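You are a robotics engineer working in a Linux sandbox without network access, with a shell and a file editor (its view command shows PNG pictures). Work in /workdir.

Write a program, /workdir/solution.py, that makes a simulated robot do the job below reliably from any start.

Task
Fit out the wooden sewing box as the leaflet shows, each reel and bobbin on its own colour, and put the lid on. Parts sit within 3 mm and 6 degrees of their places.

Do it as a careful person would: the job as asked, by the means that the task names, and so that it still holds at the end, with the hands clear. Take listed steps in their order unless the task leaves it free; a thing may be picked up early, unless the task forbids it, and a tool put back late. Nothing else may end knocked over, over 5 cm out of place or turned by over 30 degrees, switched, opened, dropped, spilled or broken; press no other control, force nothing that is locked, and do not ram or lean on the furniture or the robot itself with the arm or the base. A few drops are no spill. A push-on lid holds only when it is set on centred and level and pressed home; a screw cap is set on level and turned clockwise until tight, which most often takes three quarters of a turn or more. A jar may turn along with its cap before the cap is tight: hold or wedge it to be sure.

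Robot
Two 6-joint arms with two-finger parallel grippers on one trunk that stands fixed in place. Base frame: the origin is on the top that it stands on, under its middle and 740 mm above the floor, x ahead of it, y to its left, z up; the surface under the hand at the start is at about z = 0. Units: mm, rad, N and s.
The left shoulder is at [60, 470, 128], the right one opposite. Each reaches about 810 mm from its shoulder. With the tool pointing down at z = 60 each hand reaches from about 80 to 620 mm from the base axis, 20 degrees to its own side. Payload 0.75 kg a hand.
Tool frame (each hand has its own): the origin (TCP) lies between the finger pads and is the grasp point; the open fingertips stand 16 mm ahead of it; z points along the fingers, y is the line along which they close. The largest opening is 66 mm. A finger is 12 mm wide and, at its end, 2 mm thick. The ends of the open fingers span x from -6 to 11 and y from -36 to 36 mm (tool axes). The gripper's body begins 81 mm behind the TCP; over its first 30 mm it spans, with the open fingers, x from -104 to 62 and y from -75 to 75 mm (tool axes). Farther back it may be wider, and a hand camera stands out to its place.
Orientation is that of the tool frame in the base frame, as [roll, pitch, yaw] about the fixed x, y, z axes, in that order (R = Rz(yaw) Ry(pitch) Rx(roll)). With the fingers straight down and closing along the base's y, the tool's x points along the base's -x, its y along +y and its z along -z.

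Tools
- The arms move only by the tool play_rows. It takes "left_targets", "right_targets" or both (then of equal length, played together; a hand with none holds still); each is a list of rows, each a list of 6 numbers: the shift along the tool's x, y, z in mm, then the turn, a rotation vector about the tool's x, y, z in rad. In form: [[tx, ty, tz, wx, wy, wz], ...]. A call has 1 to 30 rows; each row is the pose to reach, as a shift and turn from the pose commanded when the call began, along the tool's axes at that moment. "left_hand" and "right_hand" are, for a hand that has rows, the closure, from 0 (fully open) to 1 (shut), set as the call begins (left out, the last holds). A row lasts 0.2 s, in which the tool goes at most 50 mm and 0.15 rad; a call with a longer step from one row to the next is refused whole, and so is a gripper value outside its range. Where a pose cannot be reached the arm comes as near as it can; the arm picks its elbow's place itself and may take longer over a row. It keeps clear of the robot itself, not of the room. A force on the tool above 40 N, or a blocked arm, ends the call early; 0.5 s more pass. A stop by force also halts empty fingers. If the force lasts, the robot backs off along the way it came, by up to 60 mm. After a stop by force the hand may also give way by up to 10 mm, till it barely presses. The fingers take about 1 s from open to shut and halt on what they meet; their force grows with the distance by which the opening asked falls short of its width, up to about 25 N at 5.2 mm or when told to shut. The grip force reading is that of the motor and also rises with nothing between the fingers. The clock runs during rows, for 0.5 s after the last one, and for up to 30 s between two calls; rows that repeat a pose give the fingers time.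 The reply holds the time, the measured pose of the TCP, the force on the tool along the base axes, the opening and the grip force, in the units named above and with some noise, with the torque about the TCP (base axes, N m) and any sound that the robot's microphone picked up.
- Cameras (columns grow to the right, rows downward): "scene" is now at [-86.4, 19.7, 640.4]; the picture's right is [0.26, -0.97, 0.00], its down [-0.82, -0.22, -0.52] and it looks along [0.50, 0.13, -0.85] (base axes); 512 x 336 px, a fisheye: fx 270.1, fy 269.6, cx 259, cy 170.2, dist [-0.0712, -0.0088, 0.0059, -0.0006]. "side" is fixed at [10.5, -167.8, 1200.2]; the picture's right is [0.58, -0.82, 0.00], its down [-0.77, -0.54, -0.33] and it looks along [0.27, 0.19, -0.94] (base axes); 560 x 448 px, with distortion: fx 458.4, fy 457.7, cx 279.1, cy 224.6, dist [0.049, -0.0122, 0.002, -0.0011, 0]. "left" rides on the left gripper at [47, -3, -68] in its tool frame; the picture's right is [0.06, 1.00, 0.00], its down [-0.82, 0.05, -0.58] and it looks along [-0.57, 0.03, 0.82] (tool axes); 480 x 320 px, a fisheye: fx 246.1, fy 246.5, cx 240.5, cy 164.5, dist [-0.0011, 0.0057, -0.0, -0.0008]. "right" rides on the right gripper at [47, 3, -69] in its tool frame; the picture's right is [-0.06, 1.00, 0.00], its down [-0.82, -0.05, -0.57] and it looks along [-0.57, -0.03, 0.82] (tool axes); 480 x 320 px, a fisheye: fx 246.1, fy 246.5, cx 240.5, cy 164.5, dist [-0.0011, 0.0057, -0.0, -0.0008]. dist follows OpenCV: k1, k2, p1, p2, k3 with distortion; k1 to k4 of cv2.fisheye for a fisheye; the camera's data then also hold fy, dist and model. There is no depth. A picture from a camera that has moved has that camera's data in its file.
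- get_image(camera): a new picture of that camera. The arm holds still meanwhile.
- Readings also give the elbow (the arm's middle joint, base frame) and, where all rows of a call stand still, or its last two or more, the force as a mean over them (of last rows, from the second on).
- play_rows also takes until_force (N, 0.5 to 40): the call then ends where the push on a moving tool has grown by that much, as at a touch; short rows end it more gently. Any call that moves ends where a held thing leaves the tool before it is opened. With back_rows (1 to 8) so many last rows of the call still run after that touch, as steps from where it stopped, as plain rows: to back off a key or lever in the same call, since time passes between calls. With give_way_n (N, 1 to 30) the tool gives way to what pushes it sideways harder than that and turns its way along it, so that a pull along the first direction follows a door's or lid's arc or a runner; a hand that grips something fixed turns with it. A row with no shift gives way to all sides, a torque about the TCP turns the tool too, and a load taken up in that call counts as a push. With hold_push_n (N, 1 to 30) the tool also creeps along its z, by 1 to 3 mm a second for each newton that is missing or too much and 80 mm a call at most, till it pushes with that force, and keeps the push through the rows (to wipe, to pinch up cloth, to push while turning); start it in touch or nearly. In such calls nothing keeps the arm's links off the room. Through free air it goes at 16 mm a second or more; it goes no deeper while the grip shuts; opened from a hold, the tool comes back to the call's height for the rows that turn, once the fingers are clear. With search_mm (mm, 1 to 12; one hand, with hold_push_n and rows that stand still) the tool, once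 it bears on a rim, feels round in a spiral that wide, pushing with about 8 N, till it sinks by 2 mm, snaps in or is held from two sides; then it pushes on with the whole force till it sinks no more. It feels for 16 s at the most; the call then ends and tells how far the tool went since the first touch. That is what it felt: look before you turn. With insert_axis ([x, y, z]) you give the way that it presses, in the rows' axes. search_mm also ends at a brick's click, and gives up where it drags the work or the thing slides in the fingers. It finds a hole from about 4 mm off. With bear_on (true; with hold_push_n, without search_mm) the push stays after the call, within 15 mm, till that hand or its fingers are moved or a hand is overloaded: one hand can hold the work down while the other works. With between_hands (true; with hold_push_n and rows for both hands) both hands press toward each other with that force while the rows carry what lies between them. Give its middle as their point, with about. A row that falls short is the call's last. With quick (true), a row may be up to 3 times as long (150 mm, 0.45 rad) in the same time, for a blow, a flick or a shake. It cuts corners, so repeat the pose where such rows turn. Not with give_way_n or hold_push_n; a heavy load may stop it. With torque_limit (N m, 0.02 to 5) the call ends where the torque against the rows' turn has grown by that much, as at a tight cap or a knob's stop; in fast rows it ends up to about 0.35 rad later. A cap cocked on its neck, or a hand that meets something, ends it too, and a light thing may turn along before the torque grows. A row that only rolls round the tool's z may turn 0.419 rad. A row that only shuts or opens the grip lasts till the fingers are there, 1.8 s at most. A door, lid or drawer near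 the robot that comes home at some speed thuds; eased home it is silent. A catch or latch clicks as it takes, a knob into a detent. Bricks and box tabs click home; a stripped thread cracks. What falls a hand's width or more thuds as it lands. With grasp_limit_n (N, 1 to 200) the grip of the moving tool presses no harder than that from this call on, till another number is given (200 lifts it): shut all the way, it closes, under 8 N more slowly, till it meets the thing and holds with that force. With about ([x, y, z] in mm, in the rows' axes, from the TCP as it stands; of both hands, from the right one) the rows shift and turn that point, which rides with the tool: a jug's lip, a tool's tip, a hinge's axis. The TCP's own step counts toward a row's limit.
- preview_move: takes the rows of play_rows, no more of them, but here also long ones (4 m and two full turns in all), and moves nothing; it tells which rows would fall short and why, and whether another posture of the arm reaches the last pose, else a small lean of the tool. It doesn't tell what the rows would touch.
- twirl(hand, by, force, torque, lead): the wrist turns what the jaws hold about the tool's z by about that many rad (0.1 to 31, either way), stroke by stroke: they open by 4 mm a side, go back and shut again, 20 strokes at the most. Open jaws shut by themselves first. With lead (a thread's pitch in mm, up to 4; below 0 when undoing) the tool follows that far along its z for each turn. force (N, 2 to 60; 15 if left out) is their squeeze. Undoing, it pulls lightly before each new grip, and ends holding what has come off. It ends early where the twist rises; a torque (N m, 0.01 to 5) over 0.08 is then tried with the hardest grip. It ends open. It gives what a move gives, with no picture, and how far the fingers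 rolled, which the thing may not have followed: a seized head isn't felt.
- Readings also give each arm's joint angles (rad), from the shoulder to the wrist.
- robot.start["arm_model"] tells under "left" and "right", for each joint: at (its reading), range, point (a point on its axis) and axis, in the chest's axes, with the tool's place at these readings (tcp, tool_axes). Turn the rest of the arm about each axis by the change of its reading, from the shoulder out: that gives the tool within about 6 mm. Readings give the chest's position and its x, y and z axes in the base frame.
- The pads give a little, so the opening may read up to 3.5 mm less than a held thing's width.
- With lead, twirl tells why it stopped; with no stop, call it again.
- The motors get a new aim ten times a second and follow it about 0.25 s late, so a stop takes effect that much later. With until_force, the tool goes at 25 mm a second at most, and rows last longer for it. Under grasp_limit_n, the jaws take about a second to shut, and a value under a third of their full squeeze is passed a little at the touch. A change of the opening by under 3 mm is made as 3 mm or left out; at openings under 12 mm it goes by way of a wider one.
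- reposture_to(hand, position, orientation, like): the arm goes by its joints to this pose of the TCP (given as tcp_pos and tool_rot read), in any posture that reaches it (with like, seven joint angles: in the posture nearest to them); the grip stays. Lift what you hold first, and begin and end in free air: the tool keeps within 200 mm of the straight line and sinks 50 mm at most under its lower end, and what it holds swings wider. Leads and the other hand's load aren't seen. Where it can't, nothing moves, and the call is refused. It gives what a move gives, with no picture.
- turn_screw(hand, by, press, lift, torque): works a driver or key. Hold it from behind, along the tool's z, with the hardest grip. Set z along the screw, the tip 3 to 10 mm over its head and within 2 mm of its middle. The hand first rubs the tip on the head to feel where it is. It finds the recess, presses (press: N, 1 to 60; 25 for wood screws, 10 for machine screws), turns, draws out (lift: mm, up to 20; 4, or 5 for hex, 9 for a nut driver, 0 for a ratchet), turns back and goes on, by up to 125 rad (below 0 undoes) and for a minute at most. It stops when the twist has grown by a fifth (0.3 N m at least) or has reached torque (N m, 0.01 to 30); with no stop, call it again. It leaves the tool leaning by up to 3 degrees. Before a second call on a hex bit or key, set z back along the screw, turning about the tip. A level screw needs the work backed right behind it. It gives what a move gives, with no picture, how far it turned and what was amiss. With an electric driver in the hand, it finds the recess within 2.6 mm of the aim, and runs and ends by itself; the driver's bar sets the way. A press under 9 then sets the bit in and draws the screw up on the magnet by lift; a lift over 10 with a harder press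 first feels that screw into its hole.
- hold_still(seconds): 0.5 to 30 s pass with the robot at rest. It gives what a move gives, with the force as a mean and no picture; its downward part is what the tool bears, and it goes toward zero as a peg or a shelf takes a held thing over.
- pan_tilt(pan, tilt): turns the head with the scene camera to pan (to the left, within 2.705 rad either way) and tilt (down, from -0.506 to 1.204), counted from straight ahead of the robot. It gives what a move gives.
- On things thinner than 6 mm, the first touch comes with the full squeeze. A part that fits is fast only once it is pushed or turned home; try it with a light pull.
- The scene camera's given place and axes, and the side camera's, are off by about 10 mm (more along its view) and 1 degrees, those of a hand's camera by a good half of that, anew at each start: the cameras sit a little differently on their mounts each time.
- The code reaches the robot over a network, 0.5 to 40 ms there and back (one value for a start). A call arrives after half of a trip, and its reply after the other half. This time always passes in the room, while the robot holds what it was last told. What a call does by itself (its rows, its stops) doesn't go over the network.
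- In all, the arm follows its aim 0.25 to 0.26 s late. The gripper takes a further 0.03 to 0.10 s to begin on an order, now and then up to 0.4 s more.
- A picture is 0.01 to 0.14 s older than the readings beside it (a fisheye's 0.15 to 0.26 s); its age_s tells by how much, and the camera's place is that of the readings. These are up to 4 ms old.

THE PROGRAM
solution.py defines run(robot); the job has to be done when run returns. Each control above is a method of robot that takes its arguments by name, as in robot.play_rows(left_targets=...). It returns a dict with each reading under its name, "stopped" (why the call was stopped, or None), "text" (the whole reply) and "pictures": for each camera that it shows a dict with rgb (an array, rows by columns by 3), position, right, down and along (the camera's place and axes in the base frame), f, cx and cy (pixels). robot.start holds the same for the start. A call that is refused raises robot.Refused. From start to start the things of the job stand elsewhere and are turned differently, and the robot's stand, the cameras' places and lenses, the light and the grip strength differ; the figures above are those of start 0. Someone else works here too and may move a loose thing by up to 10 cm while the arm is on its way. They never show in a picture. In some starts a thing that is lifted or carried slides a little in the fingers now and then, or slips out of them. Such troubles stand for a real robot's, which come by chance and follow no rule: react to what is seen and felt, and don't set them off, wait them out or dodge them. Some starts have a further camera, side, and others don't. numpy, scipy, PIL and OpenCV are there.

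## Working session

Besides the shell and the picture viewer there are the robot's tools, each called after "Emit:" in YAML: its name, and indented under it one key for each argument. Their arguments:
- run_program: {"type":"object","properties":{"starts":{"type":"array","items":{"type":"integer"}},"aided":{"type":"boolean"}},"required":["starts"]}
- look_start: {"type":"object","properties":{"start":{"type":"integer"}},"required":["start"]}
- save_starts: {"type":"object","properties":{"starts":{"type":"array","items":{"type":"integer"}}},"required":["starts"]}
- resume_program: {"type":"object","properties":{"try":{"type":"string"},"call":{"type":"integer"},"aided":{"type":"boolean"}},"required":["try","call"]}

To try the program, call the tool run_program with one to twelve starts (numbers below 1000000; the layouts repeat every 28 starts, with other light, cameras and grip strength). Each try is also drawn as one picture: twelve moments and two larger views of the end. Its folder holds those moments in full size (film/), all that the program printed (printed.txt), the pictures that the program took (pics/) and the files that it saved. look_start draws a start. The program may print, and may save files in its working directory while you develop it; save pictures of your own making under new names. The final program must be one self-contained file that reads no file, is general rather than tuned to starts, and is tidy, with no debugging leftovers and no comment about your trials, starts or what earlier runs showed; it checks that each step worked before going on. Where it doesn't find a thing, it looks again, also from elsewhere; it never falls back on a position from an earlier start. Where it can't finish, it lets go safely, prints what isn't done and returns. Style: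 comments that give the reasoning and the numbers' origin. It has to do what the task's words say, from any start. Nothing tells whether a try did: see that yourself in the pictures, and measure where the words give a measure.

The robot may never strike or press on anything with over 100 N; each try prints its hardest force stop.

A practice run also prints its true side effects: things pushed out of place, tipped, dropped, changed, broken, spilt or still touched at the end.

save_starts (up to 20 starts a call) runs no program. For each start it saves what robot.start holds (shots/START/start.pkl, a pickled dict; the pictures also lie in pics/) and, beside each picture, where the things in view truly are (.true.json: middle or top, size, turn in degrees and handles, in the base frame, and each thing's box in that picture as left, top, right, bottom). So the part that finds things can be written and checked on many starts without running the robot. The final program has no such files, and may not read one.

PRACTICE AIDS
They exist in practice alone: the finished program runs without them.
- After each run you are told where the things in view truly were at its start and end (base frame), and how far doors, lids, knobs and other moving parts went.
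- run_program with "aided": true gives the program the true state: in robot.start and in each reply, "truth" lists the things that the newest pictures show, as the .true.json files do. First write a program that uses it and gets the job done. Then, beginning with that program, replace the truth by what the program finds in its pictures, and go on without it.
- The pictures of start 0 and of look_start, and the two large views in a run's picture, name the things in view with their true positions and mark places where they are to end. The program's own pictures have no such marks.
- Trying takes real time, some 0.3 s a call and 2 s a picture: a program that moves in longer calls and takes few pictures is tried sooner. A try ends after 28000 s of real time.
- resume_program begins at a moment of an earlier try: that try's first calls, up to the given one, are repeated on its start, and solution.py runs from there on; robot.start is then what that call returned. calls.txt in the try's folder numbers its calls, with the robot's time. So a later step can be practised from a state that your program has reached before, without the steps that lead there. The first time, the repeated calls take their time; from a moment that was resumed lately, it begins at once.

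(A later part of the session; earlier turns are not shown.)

View /workdir/tmp/a.png

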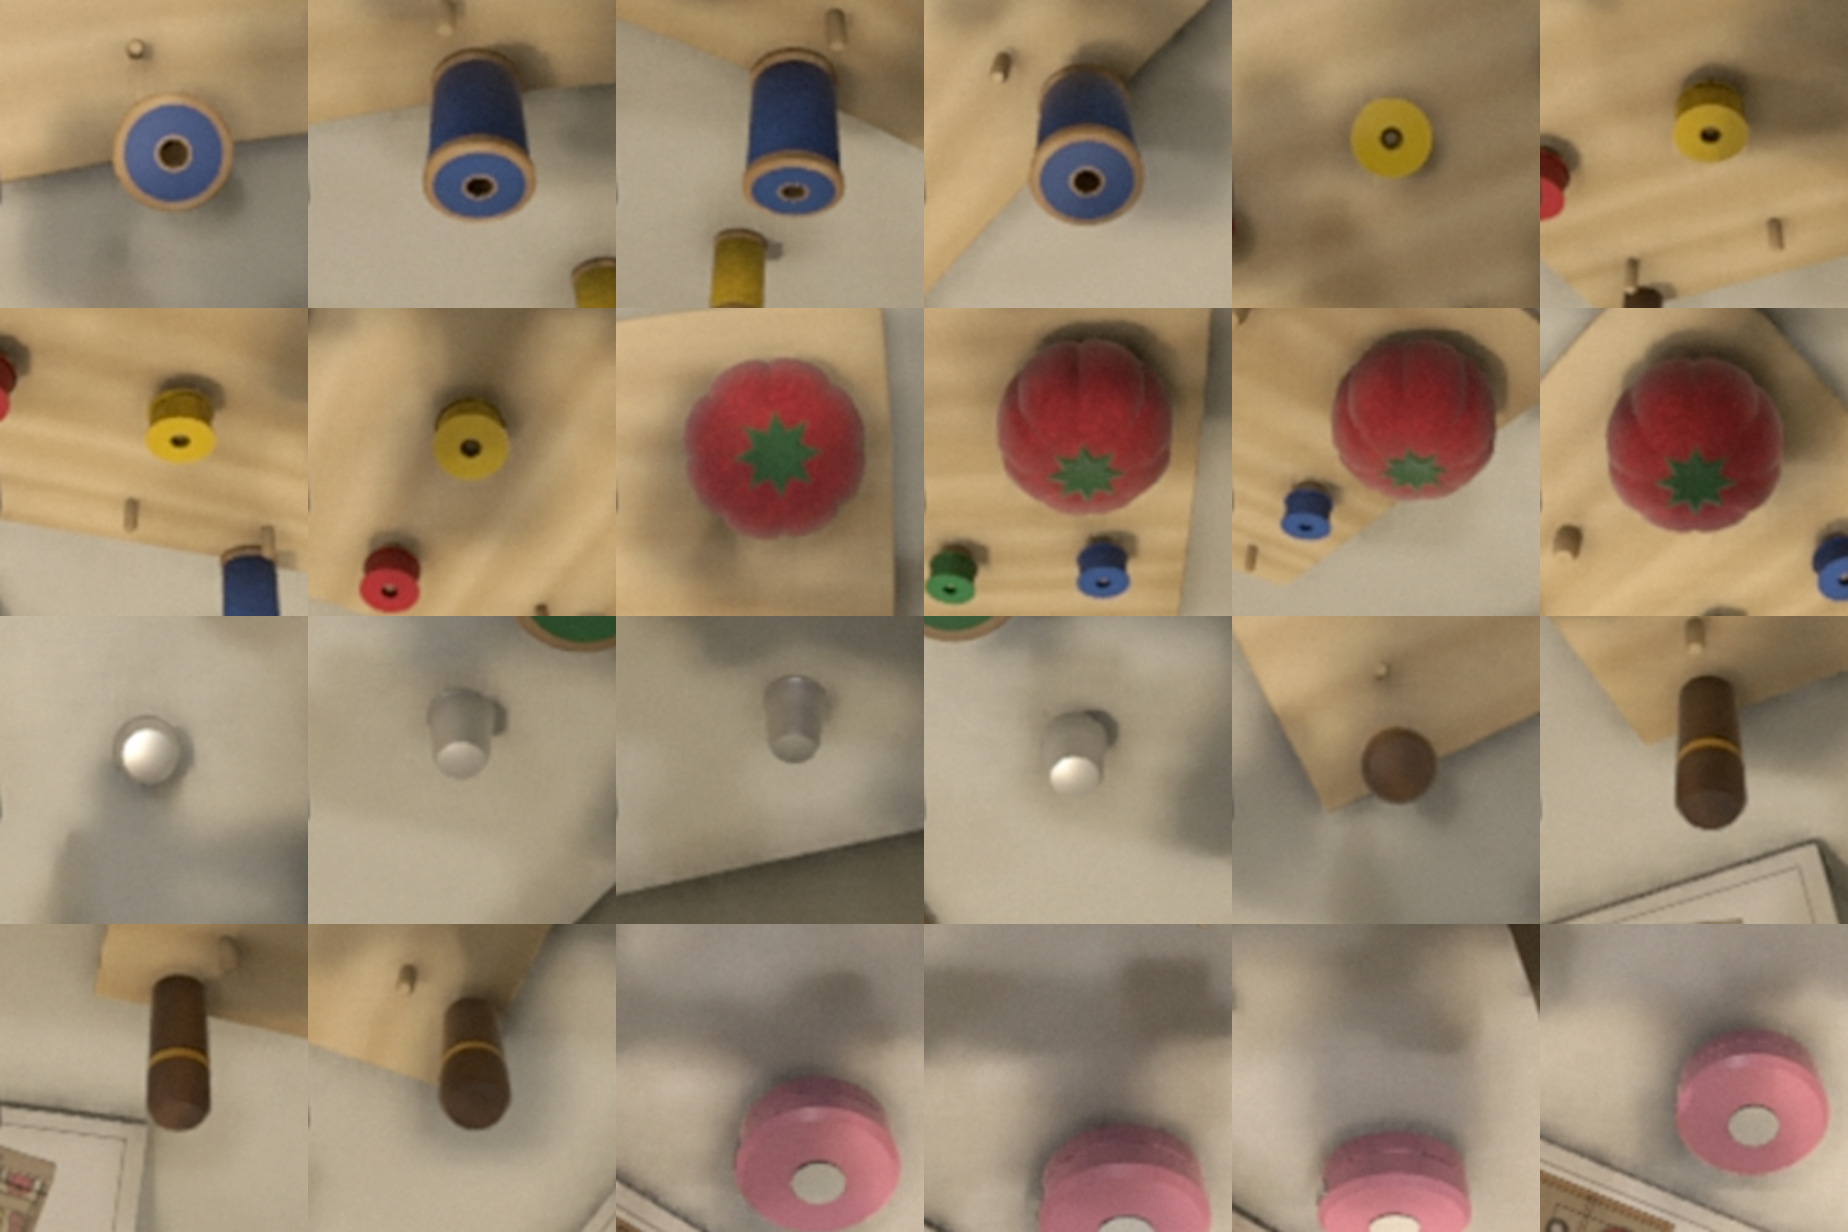

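View /workdir/tmp/b.png

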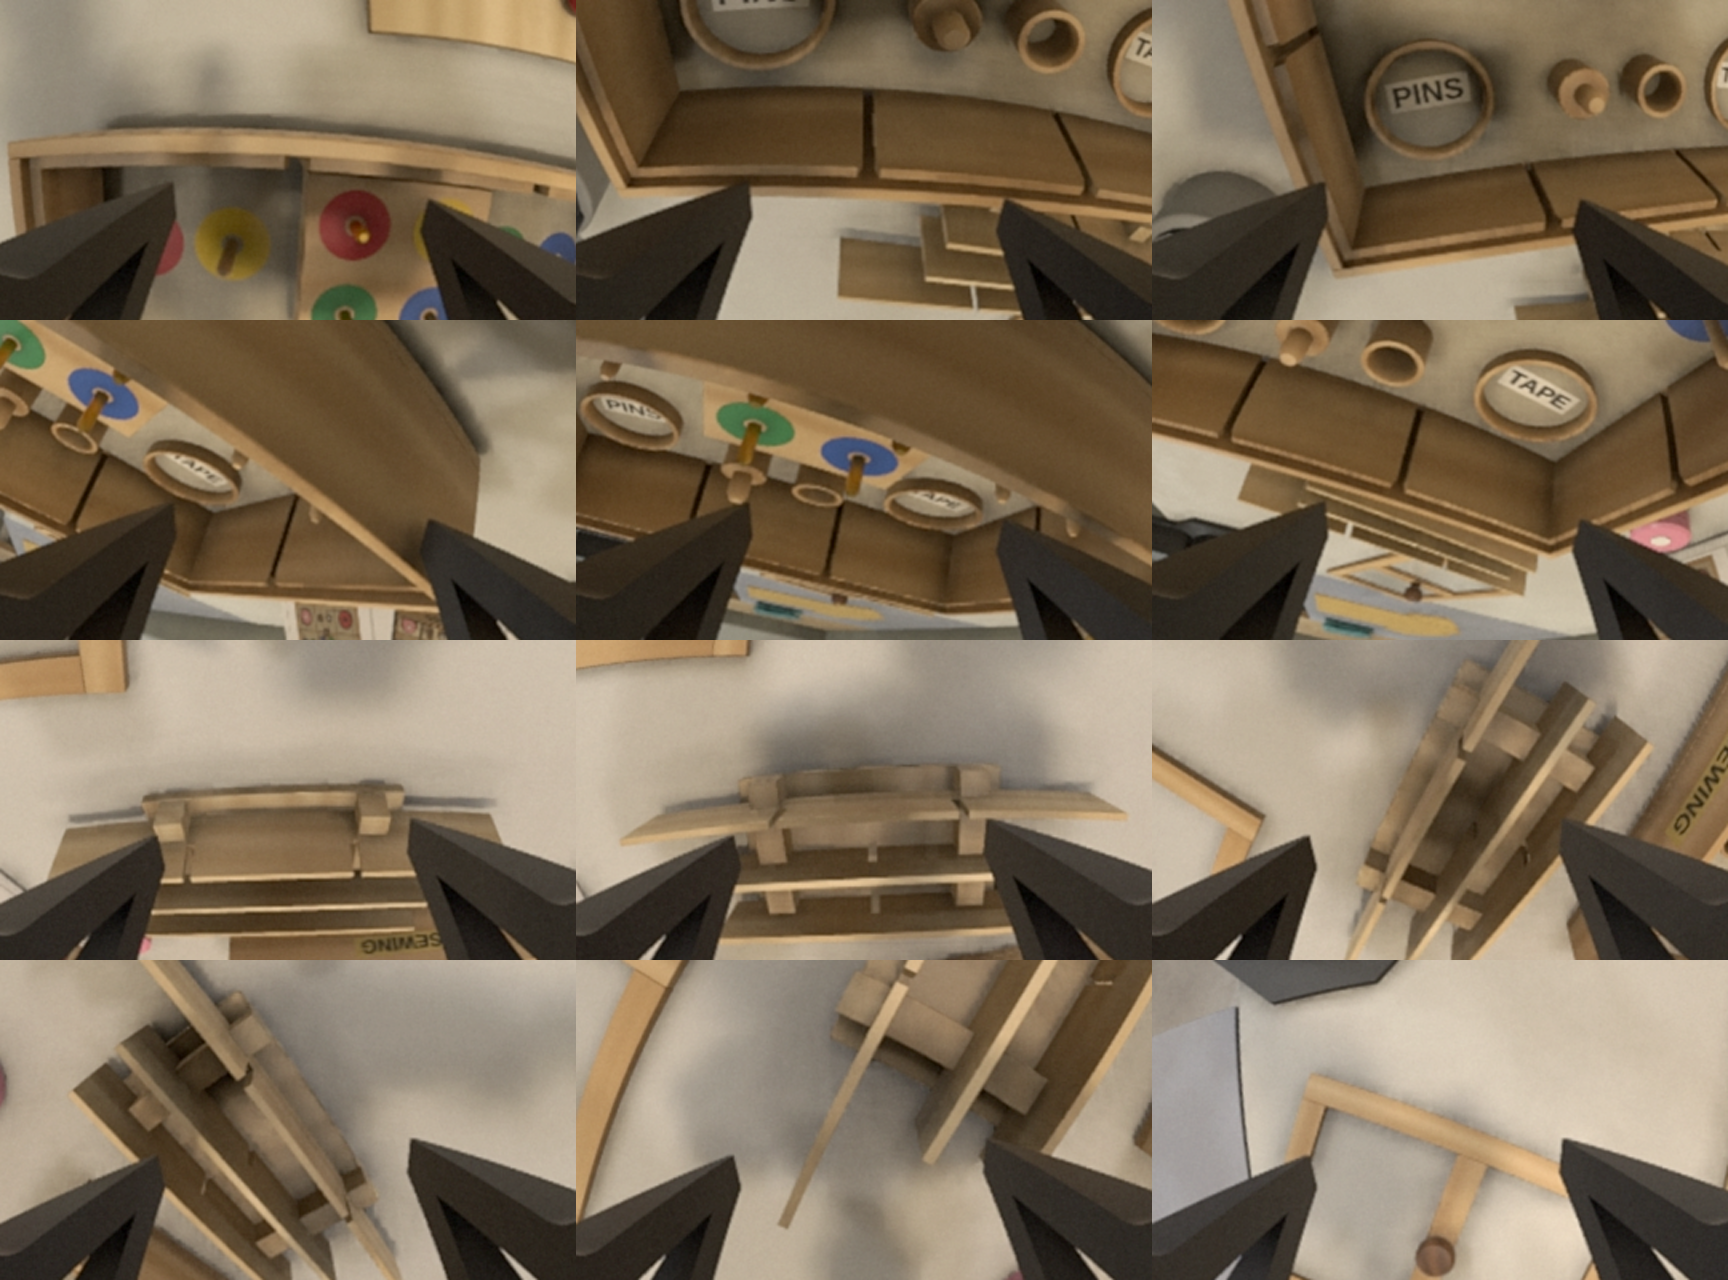

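View /workdir/tmp/c.png

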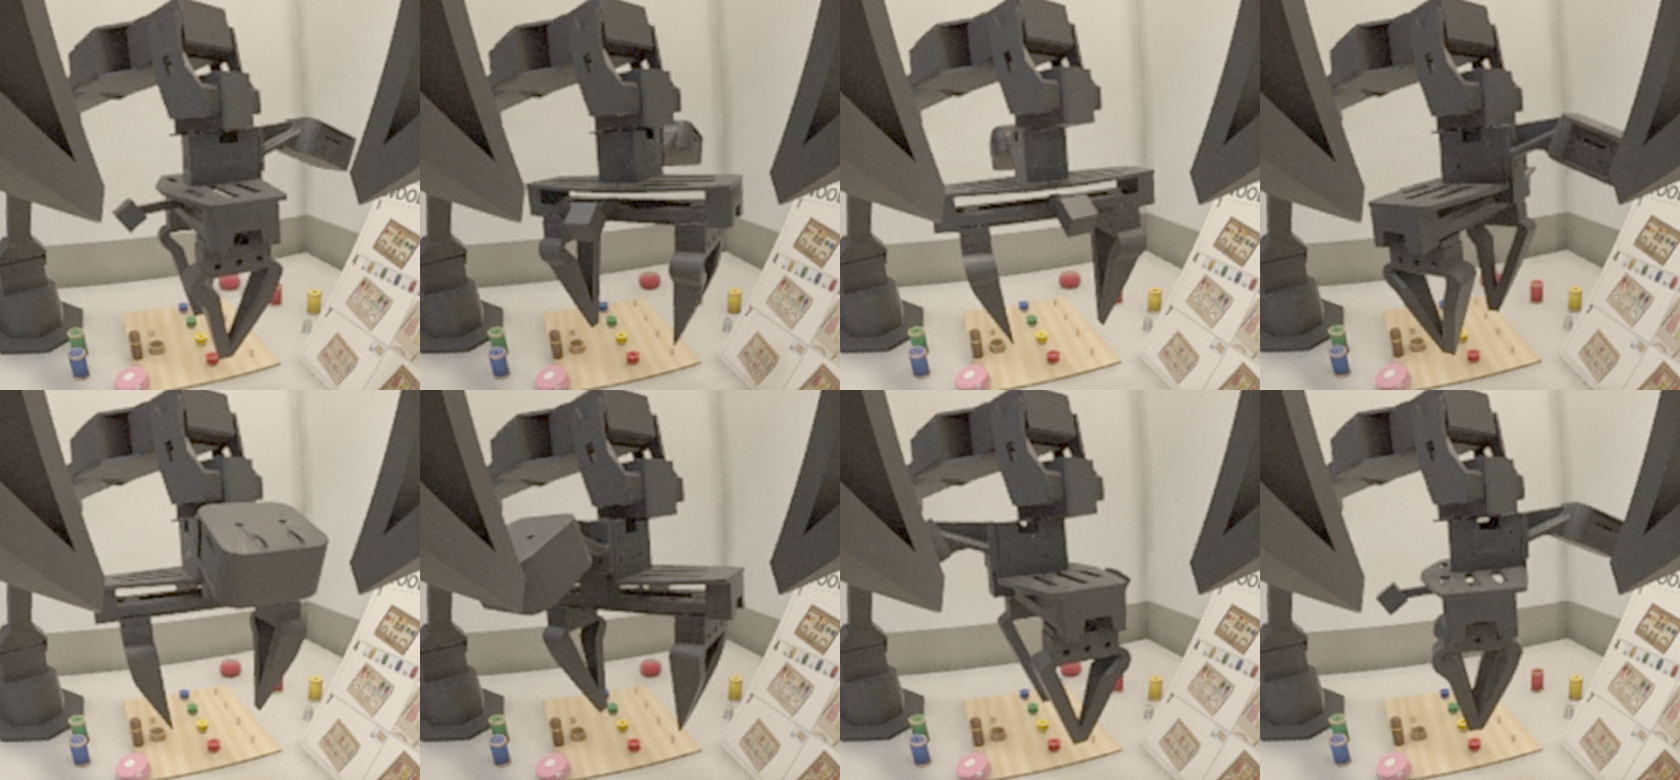

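```bash
cd /workdir && ls -la . src tmp | head -120 && cat src/a_geom.py
```

```text
.:
total 60
drwxr-xr-x  8 agent agent 4096 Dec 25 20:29 .
drwxr-xr-x 22 root  root  4096 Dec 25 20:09 ..
-rw-r--r--  1 agent agent 1979 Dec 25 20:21 common.py
-rw-r--r--  1 agent agent 1036 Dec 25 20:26 dev.py
-rw-r--r--  1 agent agent 1939 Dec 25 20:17 explib.py
-rw-r--r--  1 agent agent 1660 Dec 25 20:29 explib2.py
drwxr-xr-x  2 agent agent 4096 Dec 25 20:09 pics
drwxr-xr-x 13 agent agent 4096 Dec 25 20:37 runs
drwxr-xr-x 30 agent agent 4096 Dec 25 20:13 shots
-rw-r--r--  1 agent agent 9536 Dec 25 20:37 solution.py
drwxr-xr-x  2 agent agent 4096 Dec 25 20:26 src
drwxr-xr-x  3 agent agent 4096 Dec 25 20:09 start0
drwxr-xr-x  2 agent agent 4096 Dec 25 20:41 tmp

src:
total 32
drwxr-xr-x 2 agent agent 4096 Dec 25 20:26 .
drwxr-xr-x 8 agent agent 4096 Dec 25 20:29 ..
-rw-r--r-- 1 agent agent 4540 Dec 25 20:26 a_geom.py
-rw-r--r-- 1 agent agent 7466 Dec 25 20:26 b_shape.py
-rw-r--r-- 1 agent agent 4358 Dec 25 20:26 c_fit.py

tmp:
total 33524
drwxr-xr-x 2 agent agent    4096 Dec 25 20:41 .
drwxr-xr-x 8 agent agent    4096 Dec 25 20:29 ..
-rw-r--r-- 1 agent agent    9821 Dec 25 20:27 G.pkl
-rw-r--r-- 1 agent agent   14073 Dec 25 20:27 Ts.pkl
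-rw-r--r-- 1 agent agent 2038833 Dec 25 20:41 a.png
-rw-r--r-- 1 agent agent 2560379 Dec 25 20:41 b.png
-rw-r--r-- 1 agent agent    2260 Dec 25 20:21 ba0.py
-rw-r--r-- 1 agent agent     569 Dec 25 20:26 ba1.py
-rw-r--r-- 1 agent agent     588 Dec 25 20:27 ba2.py
-rw-r--r-- 1 agent agent    1841 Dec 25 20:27 balib.py
-rw-r--r-- 1 agent agent    3070 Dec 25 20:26 boxm.py
-rw-r--r-- 1 agent agent 1785895 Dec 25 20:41 c.png
-rw-r--r-- 1 agent agent 5074091 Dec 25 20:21 cams0.pkl
-rw-r--r-- 1 agent agent     742 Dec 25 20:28 k1.py
-rw-r--r-- 1 agent agent    1688 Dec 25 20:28 k2.py
-rw-r--r-- 1 agent agent    1224 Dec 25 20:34 k3.py
-rw-r--r-- 1 agent agent     993 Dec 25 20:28 kin.py
-rw-r--r-- 1 agent agent 3415183 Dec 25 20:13 m0.png
-rw-r--r-- 1 agent agent 3195032 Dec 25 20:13 m12.png
-rw-r--r-- 1 agent agent 3163237 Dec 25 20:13 m16.png
-rw-r--r-- 1 agent agent 3337535 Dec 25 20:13 m20.png
-rw-r--r-- 1 agent agent 3132634 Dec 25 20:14 m24.png
-rw-r--r-- 1 agent agent 3207066 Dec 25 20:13 m4.png
-rw-r--r-- 1 agent agent 3301505 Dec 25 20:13 m8.png
-rw-r--r-- 1 agent agent     751 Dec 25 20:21 o.py
-rw-r--r-- 1 agent agent    1168 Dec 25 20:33 p.py
-rw-r--r-- 1 agent agent     452 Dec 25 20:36 p2.py
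-rw-r--r-- 1 agent agent     204 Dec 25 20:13 up.py
-rw-r--r-- 1 agent agent     665 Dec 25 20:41 v.py
import time

import cv2
import numpy as np
from scipy.optimize import least_squares
from scipy.spatial.transform import Rotation

# ----------------------------------------------------------------------------------------------
# Poses (4 x 4 matrices, mm and rad) and cameras
# ----------------------------------------------------------------------------------------------
UP = np.array([0.0, 0.0, 1.0])
DEG = np.pi / 180
norm = np.linalg.norm


def unit(v):
    return v / np.maximum(norm(v, axis=-1, keepdims=True), 1e-12)


def wrap(angle, period=2 * np.pi):
    return (angle + period / 2) % period - period / 2


def rot(w):
    return cv2.Rodrigues(np.array(w, float))[0]


def rotvec(R):
    return Rotation.from_matrix(R[:3, :3]).as_rotvec()


def pose(p=(0, 0, 0), R=None):
    T = np.eye(4)
    T[:3, 3] = p
    if R is not None:
        T[:3, :3] = R
    return T


def flat_pose(x, y, z=0.0, yaw=0.0):
    return pose((x, y, z), rot((0, 0, yaw)))


def inv(T):
    return pose(-T[:3, :3].T @ T[:3, 3], T[:3, :3].T)


def apply(T, P):
    return np.asarray(P, float) @ T[:3, :3].T + T[:3, 3]


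def step(T, d):
    """T shifted by d[:3] and turned by d[3:] about its own origin, along the outer axes."""
    return pose(T[:3, 3] + d[:3], rot(d[3:]) @ T[:3, :3])


def gap(A, B):
    """The d for which step(B, d) is A."""
    return np.r_[A[:3, 3] - B[:3, 3], rotvec(A[:3, :3] @ B[:3, :3].T)]


def shifted(T, v):
    return pose(T[:3, 3] + v, T[:3, :3])


def raised(T, dz):
    return shifted(T, UP * dz)


def heading(T):
    return np.arctan2(T[1, 0], T[0, 0])


def lean(T):
    return np.arccos(np.clip(T[2, 2], -1, 1))


def skew(v):
    return np.array([[0, -v[2], v[1]], [v[2], 0, -v[0]], [-v[1], v[0], 0]])


class View:
    """One picture of a fisheye camera, with the best knowledge T of where the camera was."""

    def __init__(self, picture):
        self.rgb = np.asarray(picture["rgb"])
        self.h, self.w = self.rgb.shape[:2]
        self.focal = np.array([picture["f"], picture["fy"]], float)
        self.f = self.focal[0]
        self.centre = np.array([picture["cx"], picture["cy"]], float)
        self.dist = np.array(picture["dist"], float)
        u, _, vt = np.linalg.svd(np.stack([picture[k] for k in ("right", "down", "along")], 1))
        self.T = pose(picture["position"], u @ vt)
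        self.smooth = cv2.GaussianBlur(self.rgb.astype(np.float32), (0, 0), 0.6)
        # The lens's image circle ends about 1.03 rad off the axis.
        rows, cols = np.mgrid[:self.h, :self.w]
        self.free = np.hypot(cols - self.centre[0], rows - self.centre[1]) < 1.02 * self.f

    def bend(self, angle):
        a2, k = angle * angle, self.dist
        return 1 + a2 * (k[0] + a2 * (k[1] + a2 * (k[2] + a2 * k[3])))

    def pixels(self, Q):
        """Pixels of points given in the camera's own axes."""
        r = np.maximum(np.hypot(Q[..., 0], Q[..., 1]), 1e-9)
        angle = np.minimum(np.arctan2(r, Q[..., 2]), 1.5)
        return Q[..., :2] * (angle * self.bend(angle) / r)[..., None] * self.focal + self.centre

    def project(self, P):
        return self.pixels(apply(inv(self.T), P))

    def rays(self, uv):
        """Unit rays of pixels, in the camera's own axes."""
        xy = (np.asarray(uv, float) - self.centre) / self.focal
        r = np.maximum(norm(xy, axis=-1), 1e-9)
        angle = r
        for _ in range(6):
            angle = r / self.bend(angle)
        return np.concatenate([xy * (np.sin(angle) / r)[..., None], np.cos(angle)[..., None]], -1)

    def on_level(self, uv, z):
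        """Where the rays of pixels meet the level z."""
        d = self.rays(uv) @ self.T[:3, :3].T
        return self.T[:3, 3] + d * ((z - self.T[2, 3]) / np.minimum(d[..., 2:], -1e-3))

    def sees(self, uv, margin=2):
        """Which pixels lie in the picture and are not hidden by the robot."""
        col, row = np.round(uv[..., 0]).astype(int), np.round(uv[..., 1]).astype(int)
        inside = (col >= margin) & (col < self.w - margin) & (row >= margin) & (row < self.h - margin)
        return inside & self.free[np.clip(row, 0, self.h - 1), np.clip(col, 0, self.w - 1)]

    def sample(self, uv, image=None):
        """Values of the picture at pixels (an array of at most 32000 x 32000 x 2)."""
        image = self.smooth if image is None else image
        uv = uv.astype(np.float32)
        if uv.ndim == 2:
            return self.sample(uv[None], image)[0]
        return cv2.remap(image, uv[..., 0], uv[..., 1], cv2.INTER_LINEAR, borderMode=cv2.BORDER_REPLICATE)
```

```bash
cd /workdir && cat src/b_shape.py src/c_fit.py dev.py common.py
```

```text
# ----------------------------------------------------------------------------------------------
# Shapes: things made of blocks and turned parts, which can be ray-cast and have edges
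# ----------------------------------------------------------------------------------------------
# Colours of upward faces as the cameras show them where the table top reads TABLE. Only their
# ratios are used, so that brightness and colour cast drop out.
TABLE = (190, 180, 155)
WOOD = (190, 140, 80)
FELT = (135, 120, 90)
DIM = (60, 38, 15)
PAPER = (200, 185, 155)
BRASS = (170, 120, 30)


class Shape:
    def __init__(self):
        self.blocks, self.segments, self.lines, self.rims = [], [], [], []
        self.fixed = None

    def block(self, x, y, z, colour, shade=0.6, edges=True):
        """A block over the ranges x, y, z; its sides are darker than its top by shade."""
        self.blocks.append([x[0], y[0], z[0], x[1], y[1], z[1], *colour, shade])
        if edges:
            for a in (0, 1):
                for b in (0, 1):
                    self.line((x[0], y[a], z[b]), (x[1], y[a], z[b]))
                    self.line((x[a], y[0], z[b]), (x[a], y[1], z[b]))
                    self.line((x[a], y[b], z[0]), (x[a], y[b], z[1]))
        return self

    def line(self, a, b):
        self.lines.append([*a, *b])

    def turned(self, x, y, profile, colour, shade=0.6, rims=True):
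        """The surface that the (radius, z) points sweep about an upright axis through x, y."""
        for a, b in zip(profile, profile[1:]):
            self.segments.append([x, y, *a, *b, *colour, shade])
        for r, z in profile if rims else ():
            if r > 0 and [x, y, r, z] not in self.rims:
                self.rims.append([x, y, r, z])
        return self

    def cast(self, eye, d):
        """Distance, colour and normal where rays from eye along d first meet the shape."""
        n = len(d)
        best, look, normal = np.full(n, np.inf), np.zeros((n, 4)), np.zeros((n, 3))
        every = np.arange(n)
        d = np.where(np.abs(d) < 1e-9, 1e-9, d)
        if self.blocks:
            B = np.array(self.blocks, float)
            enter, leave = [], []
            for k in range(3):
                a, b = (B[:, k] - eye[k]) / d[:, k:k + 1], (B[:, k + 3] - eye[k]) / d[:, k:k + 1]
                enter.append(np.minimum(a, b))
                leave.append(np.maximum(a, b))
            t = np.maximum(np.maximum(enter[0], enter[1]), enter[2])
            t = np.where((t <= np.minimum(np.minimum(leave[0], leave[1]), leave[2])) & (t > 0), t, np.inf)
            i = t.argmin(1)
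            axis = np.stack([e[every, i] for e in enter], 1).argmax(1)
            best, look = t[every, i], B[i, 6:]
            normal[every, axis] = -np.sign(d[every, axis])
        for x, y, segments, middle, reach in self.lathes():
            o = eye - (x, y, 0)
            to_middle = UP * middle - o
            near = np.flatnonzero(to_middle @ to_middle - (d @ to_middle) ** 2 < reach ** 2)
            if not len(near):
                continue
            e = d[near]
            dd, od, oo = (e[:, :2] ** 2).sum(1)[:, None], (e[:, :2] @ o[:2])[:, None], o[:2] @ o[:2]
            r0, z0, r1, z1 = segments[:, 2:6].T
            level = np.abs(z1 - z0) < 1e-6
            slope = (r1 - r0) / np.where(level, 1, z1 - z0)
            r_eye, dz = r0 + slope * (o[2] - z0), e[:, 2:]
            a, b, c = dd - (slope * dz) ** 2, od - r_eye * slope * dz, oo - r_eye ** 2
            root = np.sqrt(np.maximum(b * b - a * c, 0))
            t = np.full(a.shape, np.inf)
            for sign in (-1, 1):
                s = (-b + sign * root) / np.where(np.abs(a) < 1e-12, 1e-12, a)
                z = o[2] + s * dz
                t = np.where((root > 0) & (s > 0) & (s < t) & ((z - z0) * (z - z1) <= 0) & ~level, s, t)
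            s = (z0 - o[2]) / dz
            rr = oo + 2 * s * od + s * s * dd
            t = np.where(level & (s > 0) & ((rr - r0 ** 2) * (rr - r1 ** 2) <= 0), s, t)
            i = t.argmin(1)
            t = t[np.arange(len(near)), i]
            hit = t < best[near]
            i, t, e, near = i[hit], t[hit], e[hit], near[hit]
            out = unit((o + e * t[:, None])[:, :2])
            m = unit(np.c_[out * (z1 - z0)[i, None], (r0 - r1)[i]])
            best[near], look[near] = t, segments[i, 6:]
            normal[near] = -m * np.sign((m * e).sum(1))[:, None]
        return best, look, normal

    def lathes(self):
        """The turned segments by axis, with a ball round each group to skip rays that miss it."""
        if not hasattr(self, "groups"):
            S, self.groups = np.array(self.segments, float).reshape(-1, 10), []
            for x, y in np.unique(S[:, :2], axis=0):
                G = S[(S[:, 0] == x) & (S[:, 1] == y)]
                z = G[:, [3, 5]]
                reach = np.hypot(G[:, [2, 4]].max(), np.ptp(z) / 2) + 0.1
                self.groups.append((x, y, G, (z.min() + z.max()) / 2, reach))
        return self.groups

    def edges(self, eye, spacing):
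        """Points and tangents of all sharp edges, and of the outlines of turned parts from eye."""
        if self.fixed is None:
            self.fixed = {}
        if spacing not in self.fixed:
            P, D = [np.zeros((0, 3))], [np.zeros((0, 3))]
            for line in np.array(self.lines, float):
                a, b = line[:3], line[3:]
                n = int(norm(b - a) / (1.5 * spacing))
                P.append(a + np.outer((np.arange(n) + 0.5) / max(n, 1), b - a))
                D.append(np.tile(unit(b - a), (n, 1)))
            for x, y, r, z in self.rims:
                n = max(8, int(2 * np.pi * r / spacing))
                c, s = np.cos(np.arange(n) * 2 * np.pi / n), np.sin(np.arange(n) * 2 * np.pi / n)
                P.append(np.c_[x + r * c, y + r * s, np.full(n, z)])
                D.append(np.c_[-s, c, np.zeros(n)])
            self.fixed[spacing] = np.vstack(P), np.vstack(D)
        P, D = [[a] for a in self.fixed[spacing]]
        for x, y, r0, z0, r1, z1, *_ in self.segments:
            if z1 == z0:
                continue
            away, toward = np.hypot(eye[0] - x, eye[1] - y), np.arctan2(eye[1] - y, eye[0] - x)
            cos = (r0 + (r1 - r0) / (z1 - z0) * (eye[2] - z0)) / max(away, 1e-6)
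            if abs(cos) >= 1:
                continue
            n = max(1, int(np.hypot(r1 - r0, z1 - z0) / spacing))
            for angle in (toward + np.arccos(cos), toward - np.arccos(cos)):
                c, s = np.cos(angle), np.sin(angle)
                a, b = np.array([x + r0 * c, y + r0 * s, z0]), np.array([x + r1 * c, y + r1 * s, z1])
                P.append(a + np.outer((np.arange(n) + 0.5) / n, b - a))
                D.append(np.tile(unit(b - a), (n, 1)))
        return np.vstack(P), np.vstack(D)


def cast(scene, eye, d):
    """Distance, shaded colour and index (-1: the table) of what rays meet in [(shape, pose), ...]."""
    best = np.where(d[:, 2] < -1e-3, -eye[2] / np.minimum(d[:, 2], -1e-3), 1e4)
    colour, which = np.tile(np.array(TABLE, float), (len(d), 1)), np.full(len(d), -1)
    for i, (shape, T) in enumerate(scene):
        t, look, normal = shape.cast(apply(inv(T), eye), d @ T[:3, :3])
        hit = t < best
        facing_up = np.clip(normal[hit] @ T[2, :3], 0, 1)[:, None]
        colour[hit] = look[hit, :3] * (look[hit, 3:] + (1 - look[hit, 3:]) * facing_up)
        best[hit], which[hit] = t[hit], i
    return best, colour, which


# ----------------------------------------------------------------------------------------------
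# Fitting a shape's edges to a picture
# ----------------------------------------------------------------------------------------------
# Brightness and two colour differences of log RGB. Shadows change only the first, so it counts less.
OPPONENT = np.array([[0.2, 0.2, 0.2], [0.9, -0.9, 0.0], [0.45, 0.45, -0.9]]).T


def tone(rgb):
    return np.log(np.asarray(rgb, np.float32) + 12) @ OPPONENT


class Edges:
    """The edges of one thing that a view should show, and the change of colour across each."""

    def __init__(self, view, shape, T, others=(), spacing=2.5, faintest=0.12):
        self.view = view
        eye, to_camera = view.T[:3, 3], inv(view.T) @ T
        P, D = shape.edges(apply(inv(T), eye), spacing)
        Q = apply(to_camera, P)
        uv = view.pixels(Q)
        along = view.pixels(apply(to_camera, P + 0.1 * D)) - uv
        # An edge seen nearly end on (under 0.2 of its full size) has no clear direction.
        keep = view.sees(uv, 3) & (norm(along, axis=1) > 0.02 * view.f / norm(Q, axis=1))
        P, D, Q, uv, across = P[keep], D[keep], Q[keep], uv[keep], unit(along[keep])[:, ::-1] * (1, -1)
        scene = [(shape, T), *others]
        keep = cast(scene, eye, unit(Q) @ view.T[:3, :3].T)[0] > norm(Q, axis=1) - 0.7
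        P, D, uv, across = P[keep], D[keep], uv[keep], across[keep]
        sides = np.vstack([uv + k * across for k in (-1.6, -0.4, 0.4, 1.6)])
        colour = tone(cast(scene, eye, view.rays(sides) @ view.T[:3, :3].T)[1]).reshape(4, -1, 3)
        change = colour[2] - colour[1]
        # Another edge within 1.6 px would pull this one aside.
        crowding = norm(colour[0] - colour[1], axis=1) + norm(colour[3] - colour[2], axis=1)
        keep = (norm(change, axis=1) > faintest) & (crowding < 0.6 * norm(change, axis=1))
        keep &= view.sees(uv + 3 * across) & view.sees(uv - 3 * across)
        self.P, self.D, self.change = P[keep], D[keep], change[keep]

    def __len__(self):
        return len(self.P)

    def where(self, to_camera):
        uv = self.view.pixels(apply(to_camera, self.P))
        along = unit(self.view.pixels(apply(to_camera, self.P + 0.1 * self.D)) - uv)
        return uv, along, along[:, ::-1] * (1, -1)

    def profiles(self, to_camera, reach):
        """How well the picture's change of colour suits each edge, every half pixel across it."""
        uv, along, across = self.where(to_camera)
        s = np.arange(-reach - 1.0, reach + 1.1, 0.5)
        line = uv[:, None] + across[:, None] * s[None, :, None]
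        rgb = sum(self.view.sample(line + k * along[:, None]) for k in (-1.0, 0.0, 1.0)) / 3
        slope = rgb[:, 2:] - rgb[:, :-2]
        change = (slope / (rgb[:, 1:-1] + 12)) @ OPPONENT
        likeness = (unit(change) * unit(self.change)[:, None]).sum(2)
        # The edge lies where the plain values change fastest; the logarithm's peak is off to the dark side.
        strength = norm((slope / (rgb.mean(1, keepdims=True) + 12)) @ OPPONENT, axis=2)
        good = np.clip((likeness - 0.3) / 0.5, 0, 1) * self.view.sees(line[:, 1:-1])
        return s[1:-1], strength, good * np.minimum(1, norm(change, axis=2) / (0.1 * norm(self.change, axis=1))[:, None])

    def measure(self, to_camera, reach):
        """For each edge the plane through the camera in which the picture shows it, and a weight."""
        if not len(self):
            return np.zeros((0, 3)), np.zeros(0)
        s, strength, good = self.profiles(to_camera, reach)
        inner = strength[:, 1:-1]
        peak = (inner >= strength[:, :-2]) & (inner > strength[:, 2:])
        score = peak * good[:, 1:-1] * np.sqrt(inner) * np.exp(-0.5 * (s[1:-1] / reach) ** 2)
        k, i = score.argmax(1) + 1, np.arange(len(self))
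        a, b, c = strength[i, k - 1], strength[i, k], strength[i, k + 1]
        offset = s[k] + 0.25 * (a - c) / np.minimum(a - 2 * b + c, -1e-9) * (score.max(1) > 0)
        uv, along, across = self.where(to_camera)
        uv = uv + across * offset[:, None]
        plane = unit(np.cross(self.view.rays(uv), self.view.rays(uv + along)))
        return plane, (score.max(1) > 0) * good[i, k] ** 2

    def misfit(self, to_camera, plane):
        Q = apply(to_camera, self.P)
        return (plane * Q).sum(1) * self.view.f / norm(Q, axis=1)


import glob,sys
sys.path.insert(0,'/workdir')
for _f in sorted(glob.glob('/workdir/src/[a-y]_*.py')): exec(compile(open(_f).read(),_f,'exec'))
import pickle,json
from common import start,truth,save,tile,big
np.set_printoptions(suppress=True,linewidth=170,precision=2)
def render(view,scene,sub=1):
    r,c=np.mgrid[:view.h*sub,:view.w*sub];uv=(np.stack([c,r],-1).reshape(-1,2)+.5)/sub-.5
    out=[cast(scene,view.T[:3,3],view.rays(u)@view.T[:3,:3].T)[1] for u in np.array_split(uv,10*sub*sub)]
    return np.clip(np.vstack(out),0,255).reshape(view.h*sub,view.w*sub,3).astype(np.uint8)
def dots(im,uv,s,col=(0,255,255),r=1):
    for u in uv: cv2.circle(im,tuple(np.round(((u+.5)*s-.5)*8).astype(int).tolist()),r*8,col,-1,cv2.LINE_AA,3)
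    return im
def overlay(view,scene,s=2,im=None,gain=1.2,spacing=2.5):
    im=big(np.clip(view.rgb*gain,0,255).astype(np.uint8),s) if im is None else im
    for i,(sh,T) in enumerate(scene):
        e=Edges(view,sh,T,scene[:i]+scene[i+1:],spacing);dots(im,view.project(apply(T,e.P)),s)
    return im
import numpy as np, cv2, json, pickle, glob
def proj(cam,P):
    P=np.atleast_2d(np.asarray(P,float))-cam['position']
    x=P@cam['right'];y=P@cam['down'];z=P@cam['along']
    d=cam['dist']
    if cam['model']=='fisheye':
        r=np.hypot(x,y);th=np.arctan2(r,z);t2=th*th
        k=th*(1+t2*(d[0]+t2*(d[1]+t2*(d[2]+t2*d[3]))))/np.maximum(r,1e-9)
        u,v=x*k,y*k
    else:
        x=x/z;y=y/z;r2=x*x+y*y;k=1+r2*(d[0]+r2*(d[1]+r2*d[4]))
        u=x*k+2*d[2]*x*y+d[3]*(r2+2*x*x);v=y*k+d[2]*(r2+2*y*y)+2*d[3]*x*y
    return np.stack([cam['f']*u+cam['cx'],cam['fy']*v+cam['cy']],-1)
def ortho(cam,x0,x1,y0,y1,z,s):
    xs=np.arange(x1,x0,-s);ys=np.arange(y1,y0,-s)
    Y,X=np.meshgrid(ys,xs)
    uv=proj(cam,np.stack([X.ravel(),Y.ravel(),np.full(X.size,z)],1)).reshape(*X.shape,2).astype(np.float32)
    return cv2.remap(cam['rgb'],uv[...,0],uv[...,1],cv2.INTER_CUBIC)
def start(s): return pickle.load(open(f'/workdir/shots/{s}/start.pkl','rb'))
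def truth(s):
    th={}
    for f in glob.glob(f'/workdir/shots/{s}/pics/*.true.json'):
        for t in json.load(open(f))['things']: th[(t['name'],tuple(t['centre']))]=t
    return list(th.values())
def save(f,rgb): cv2.imwrite(f,np.ascontiguousarray(rgb[...,::-1]))
def tile(ims,n):
    h=max(i.shape[0] for i in ims); w=max(i.shape[1] for i in ims)
    ims=[cv2.copyMakeBorder(i,0,h-i.shape[0],0,w-i.shape[1],0) for i in ims]
    while len(ims)%n: ims.append(ims[0]*0)
    return np.vstack([np.hstack(ims[i:i+n]) for i in range(0,len(ims),n)])
from scipy.spatial.transform import Rotation as Rot
def rv(v): return Rot.from_rotvec(v).as_matrix()
def logm(R): return Rot.from_matrix(R).as_rotvec()
def rpy(r): return Rot.from_euler('xyz',r).as_matrix()
def camR(c): 
    R=np.stack([c['right'],c['down'],c['along']],1);u,_,v=np.linalg.svd(R);return u@v
def withpose(c,R,p): return dict(c,position=np.array(p),right=R[:,0],down=R[:,1],along=R[:,2])
def big(im,s): return cv2.resize(im,None,fx=s,fy=s,interpolation=cv2.INTER_CUBIC)
```

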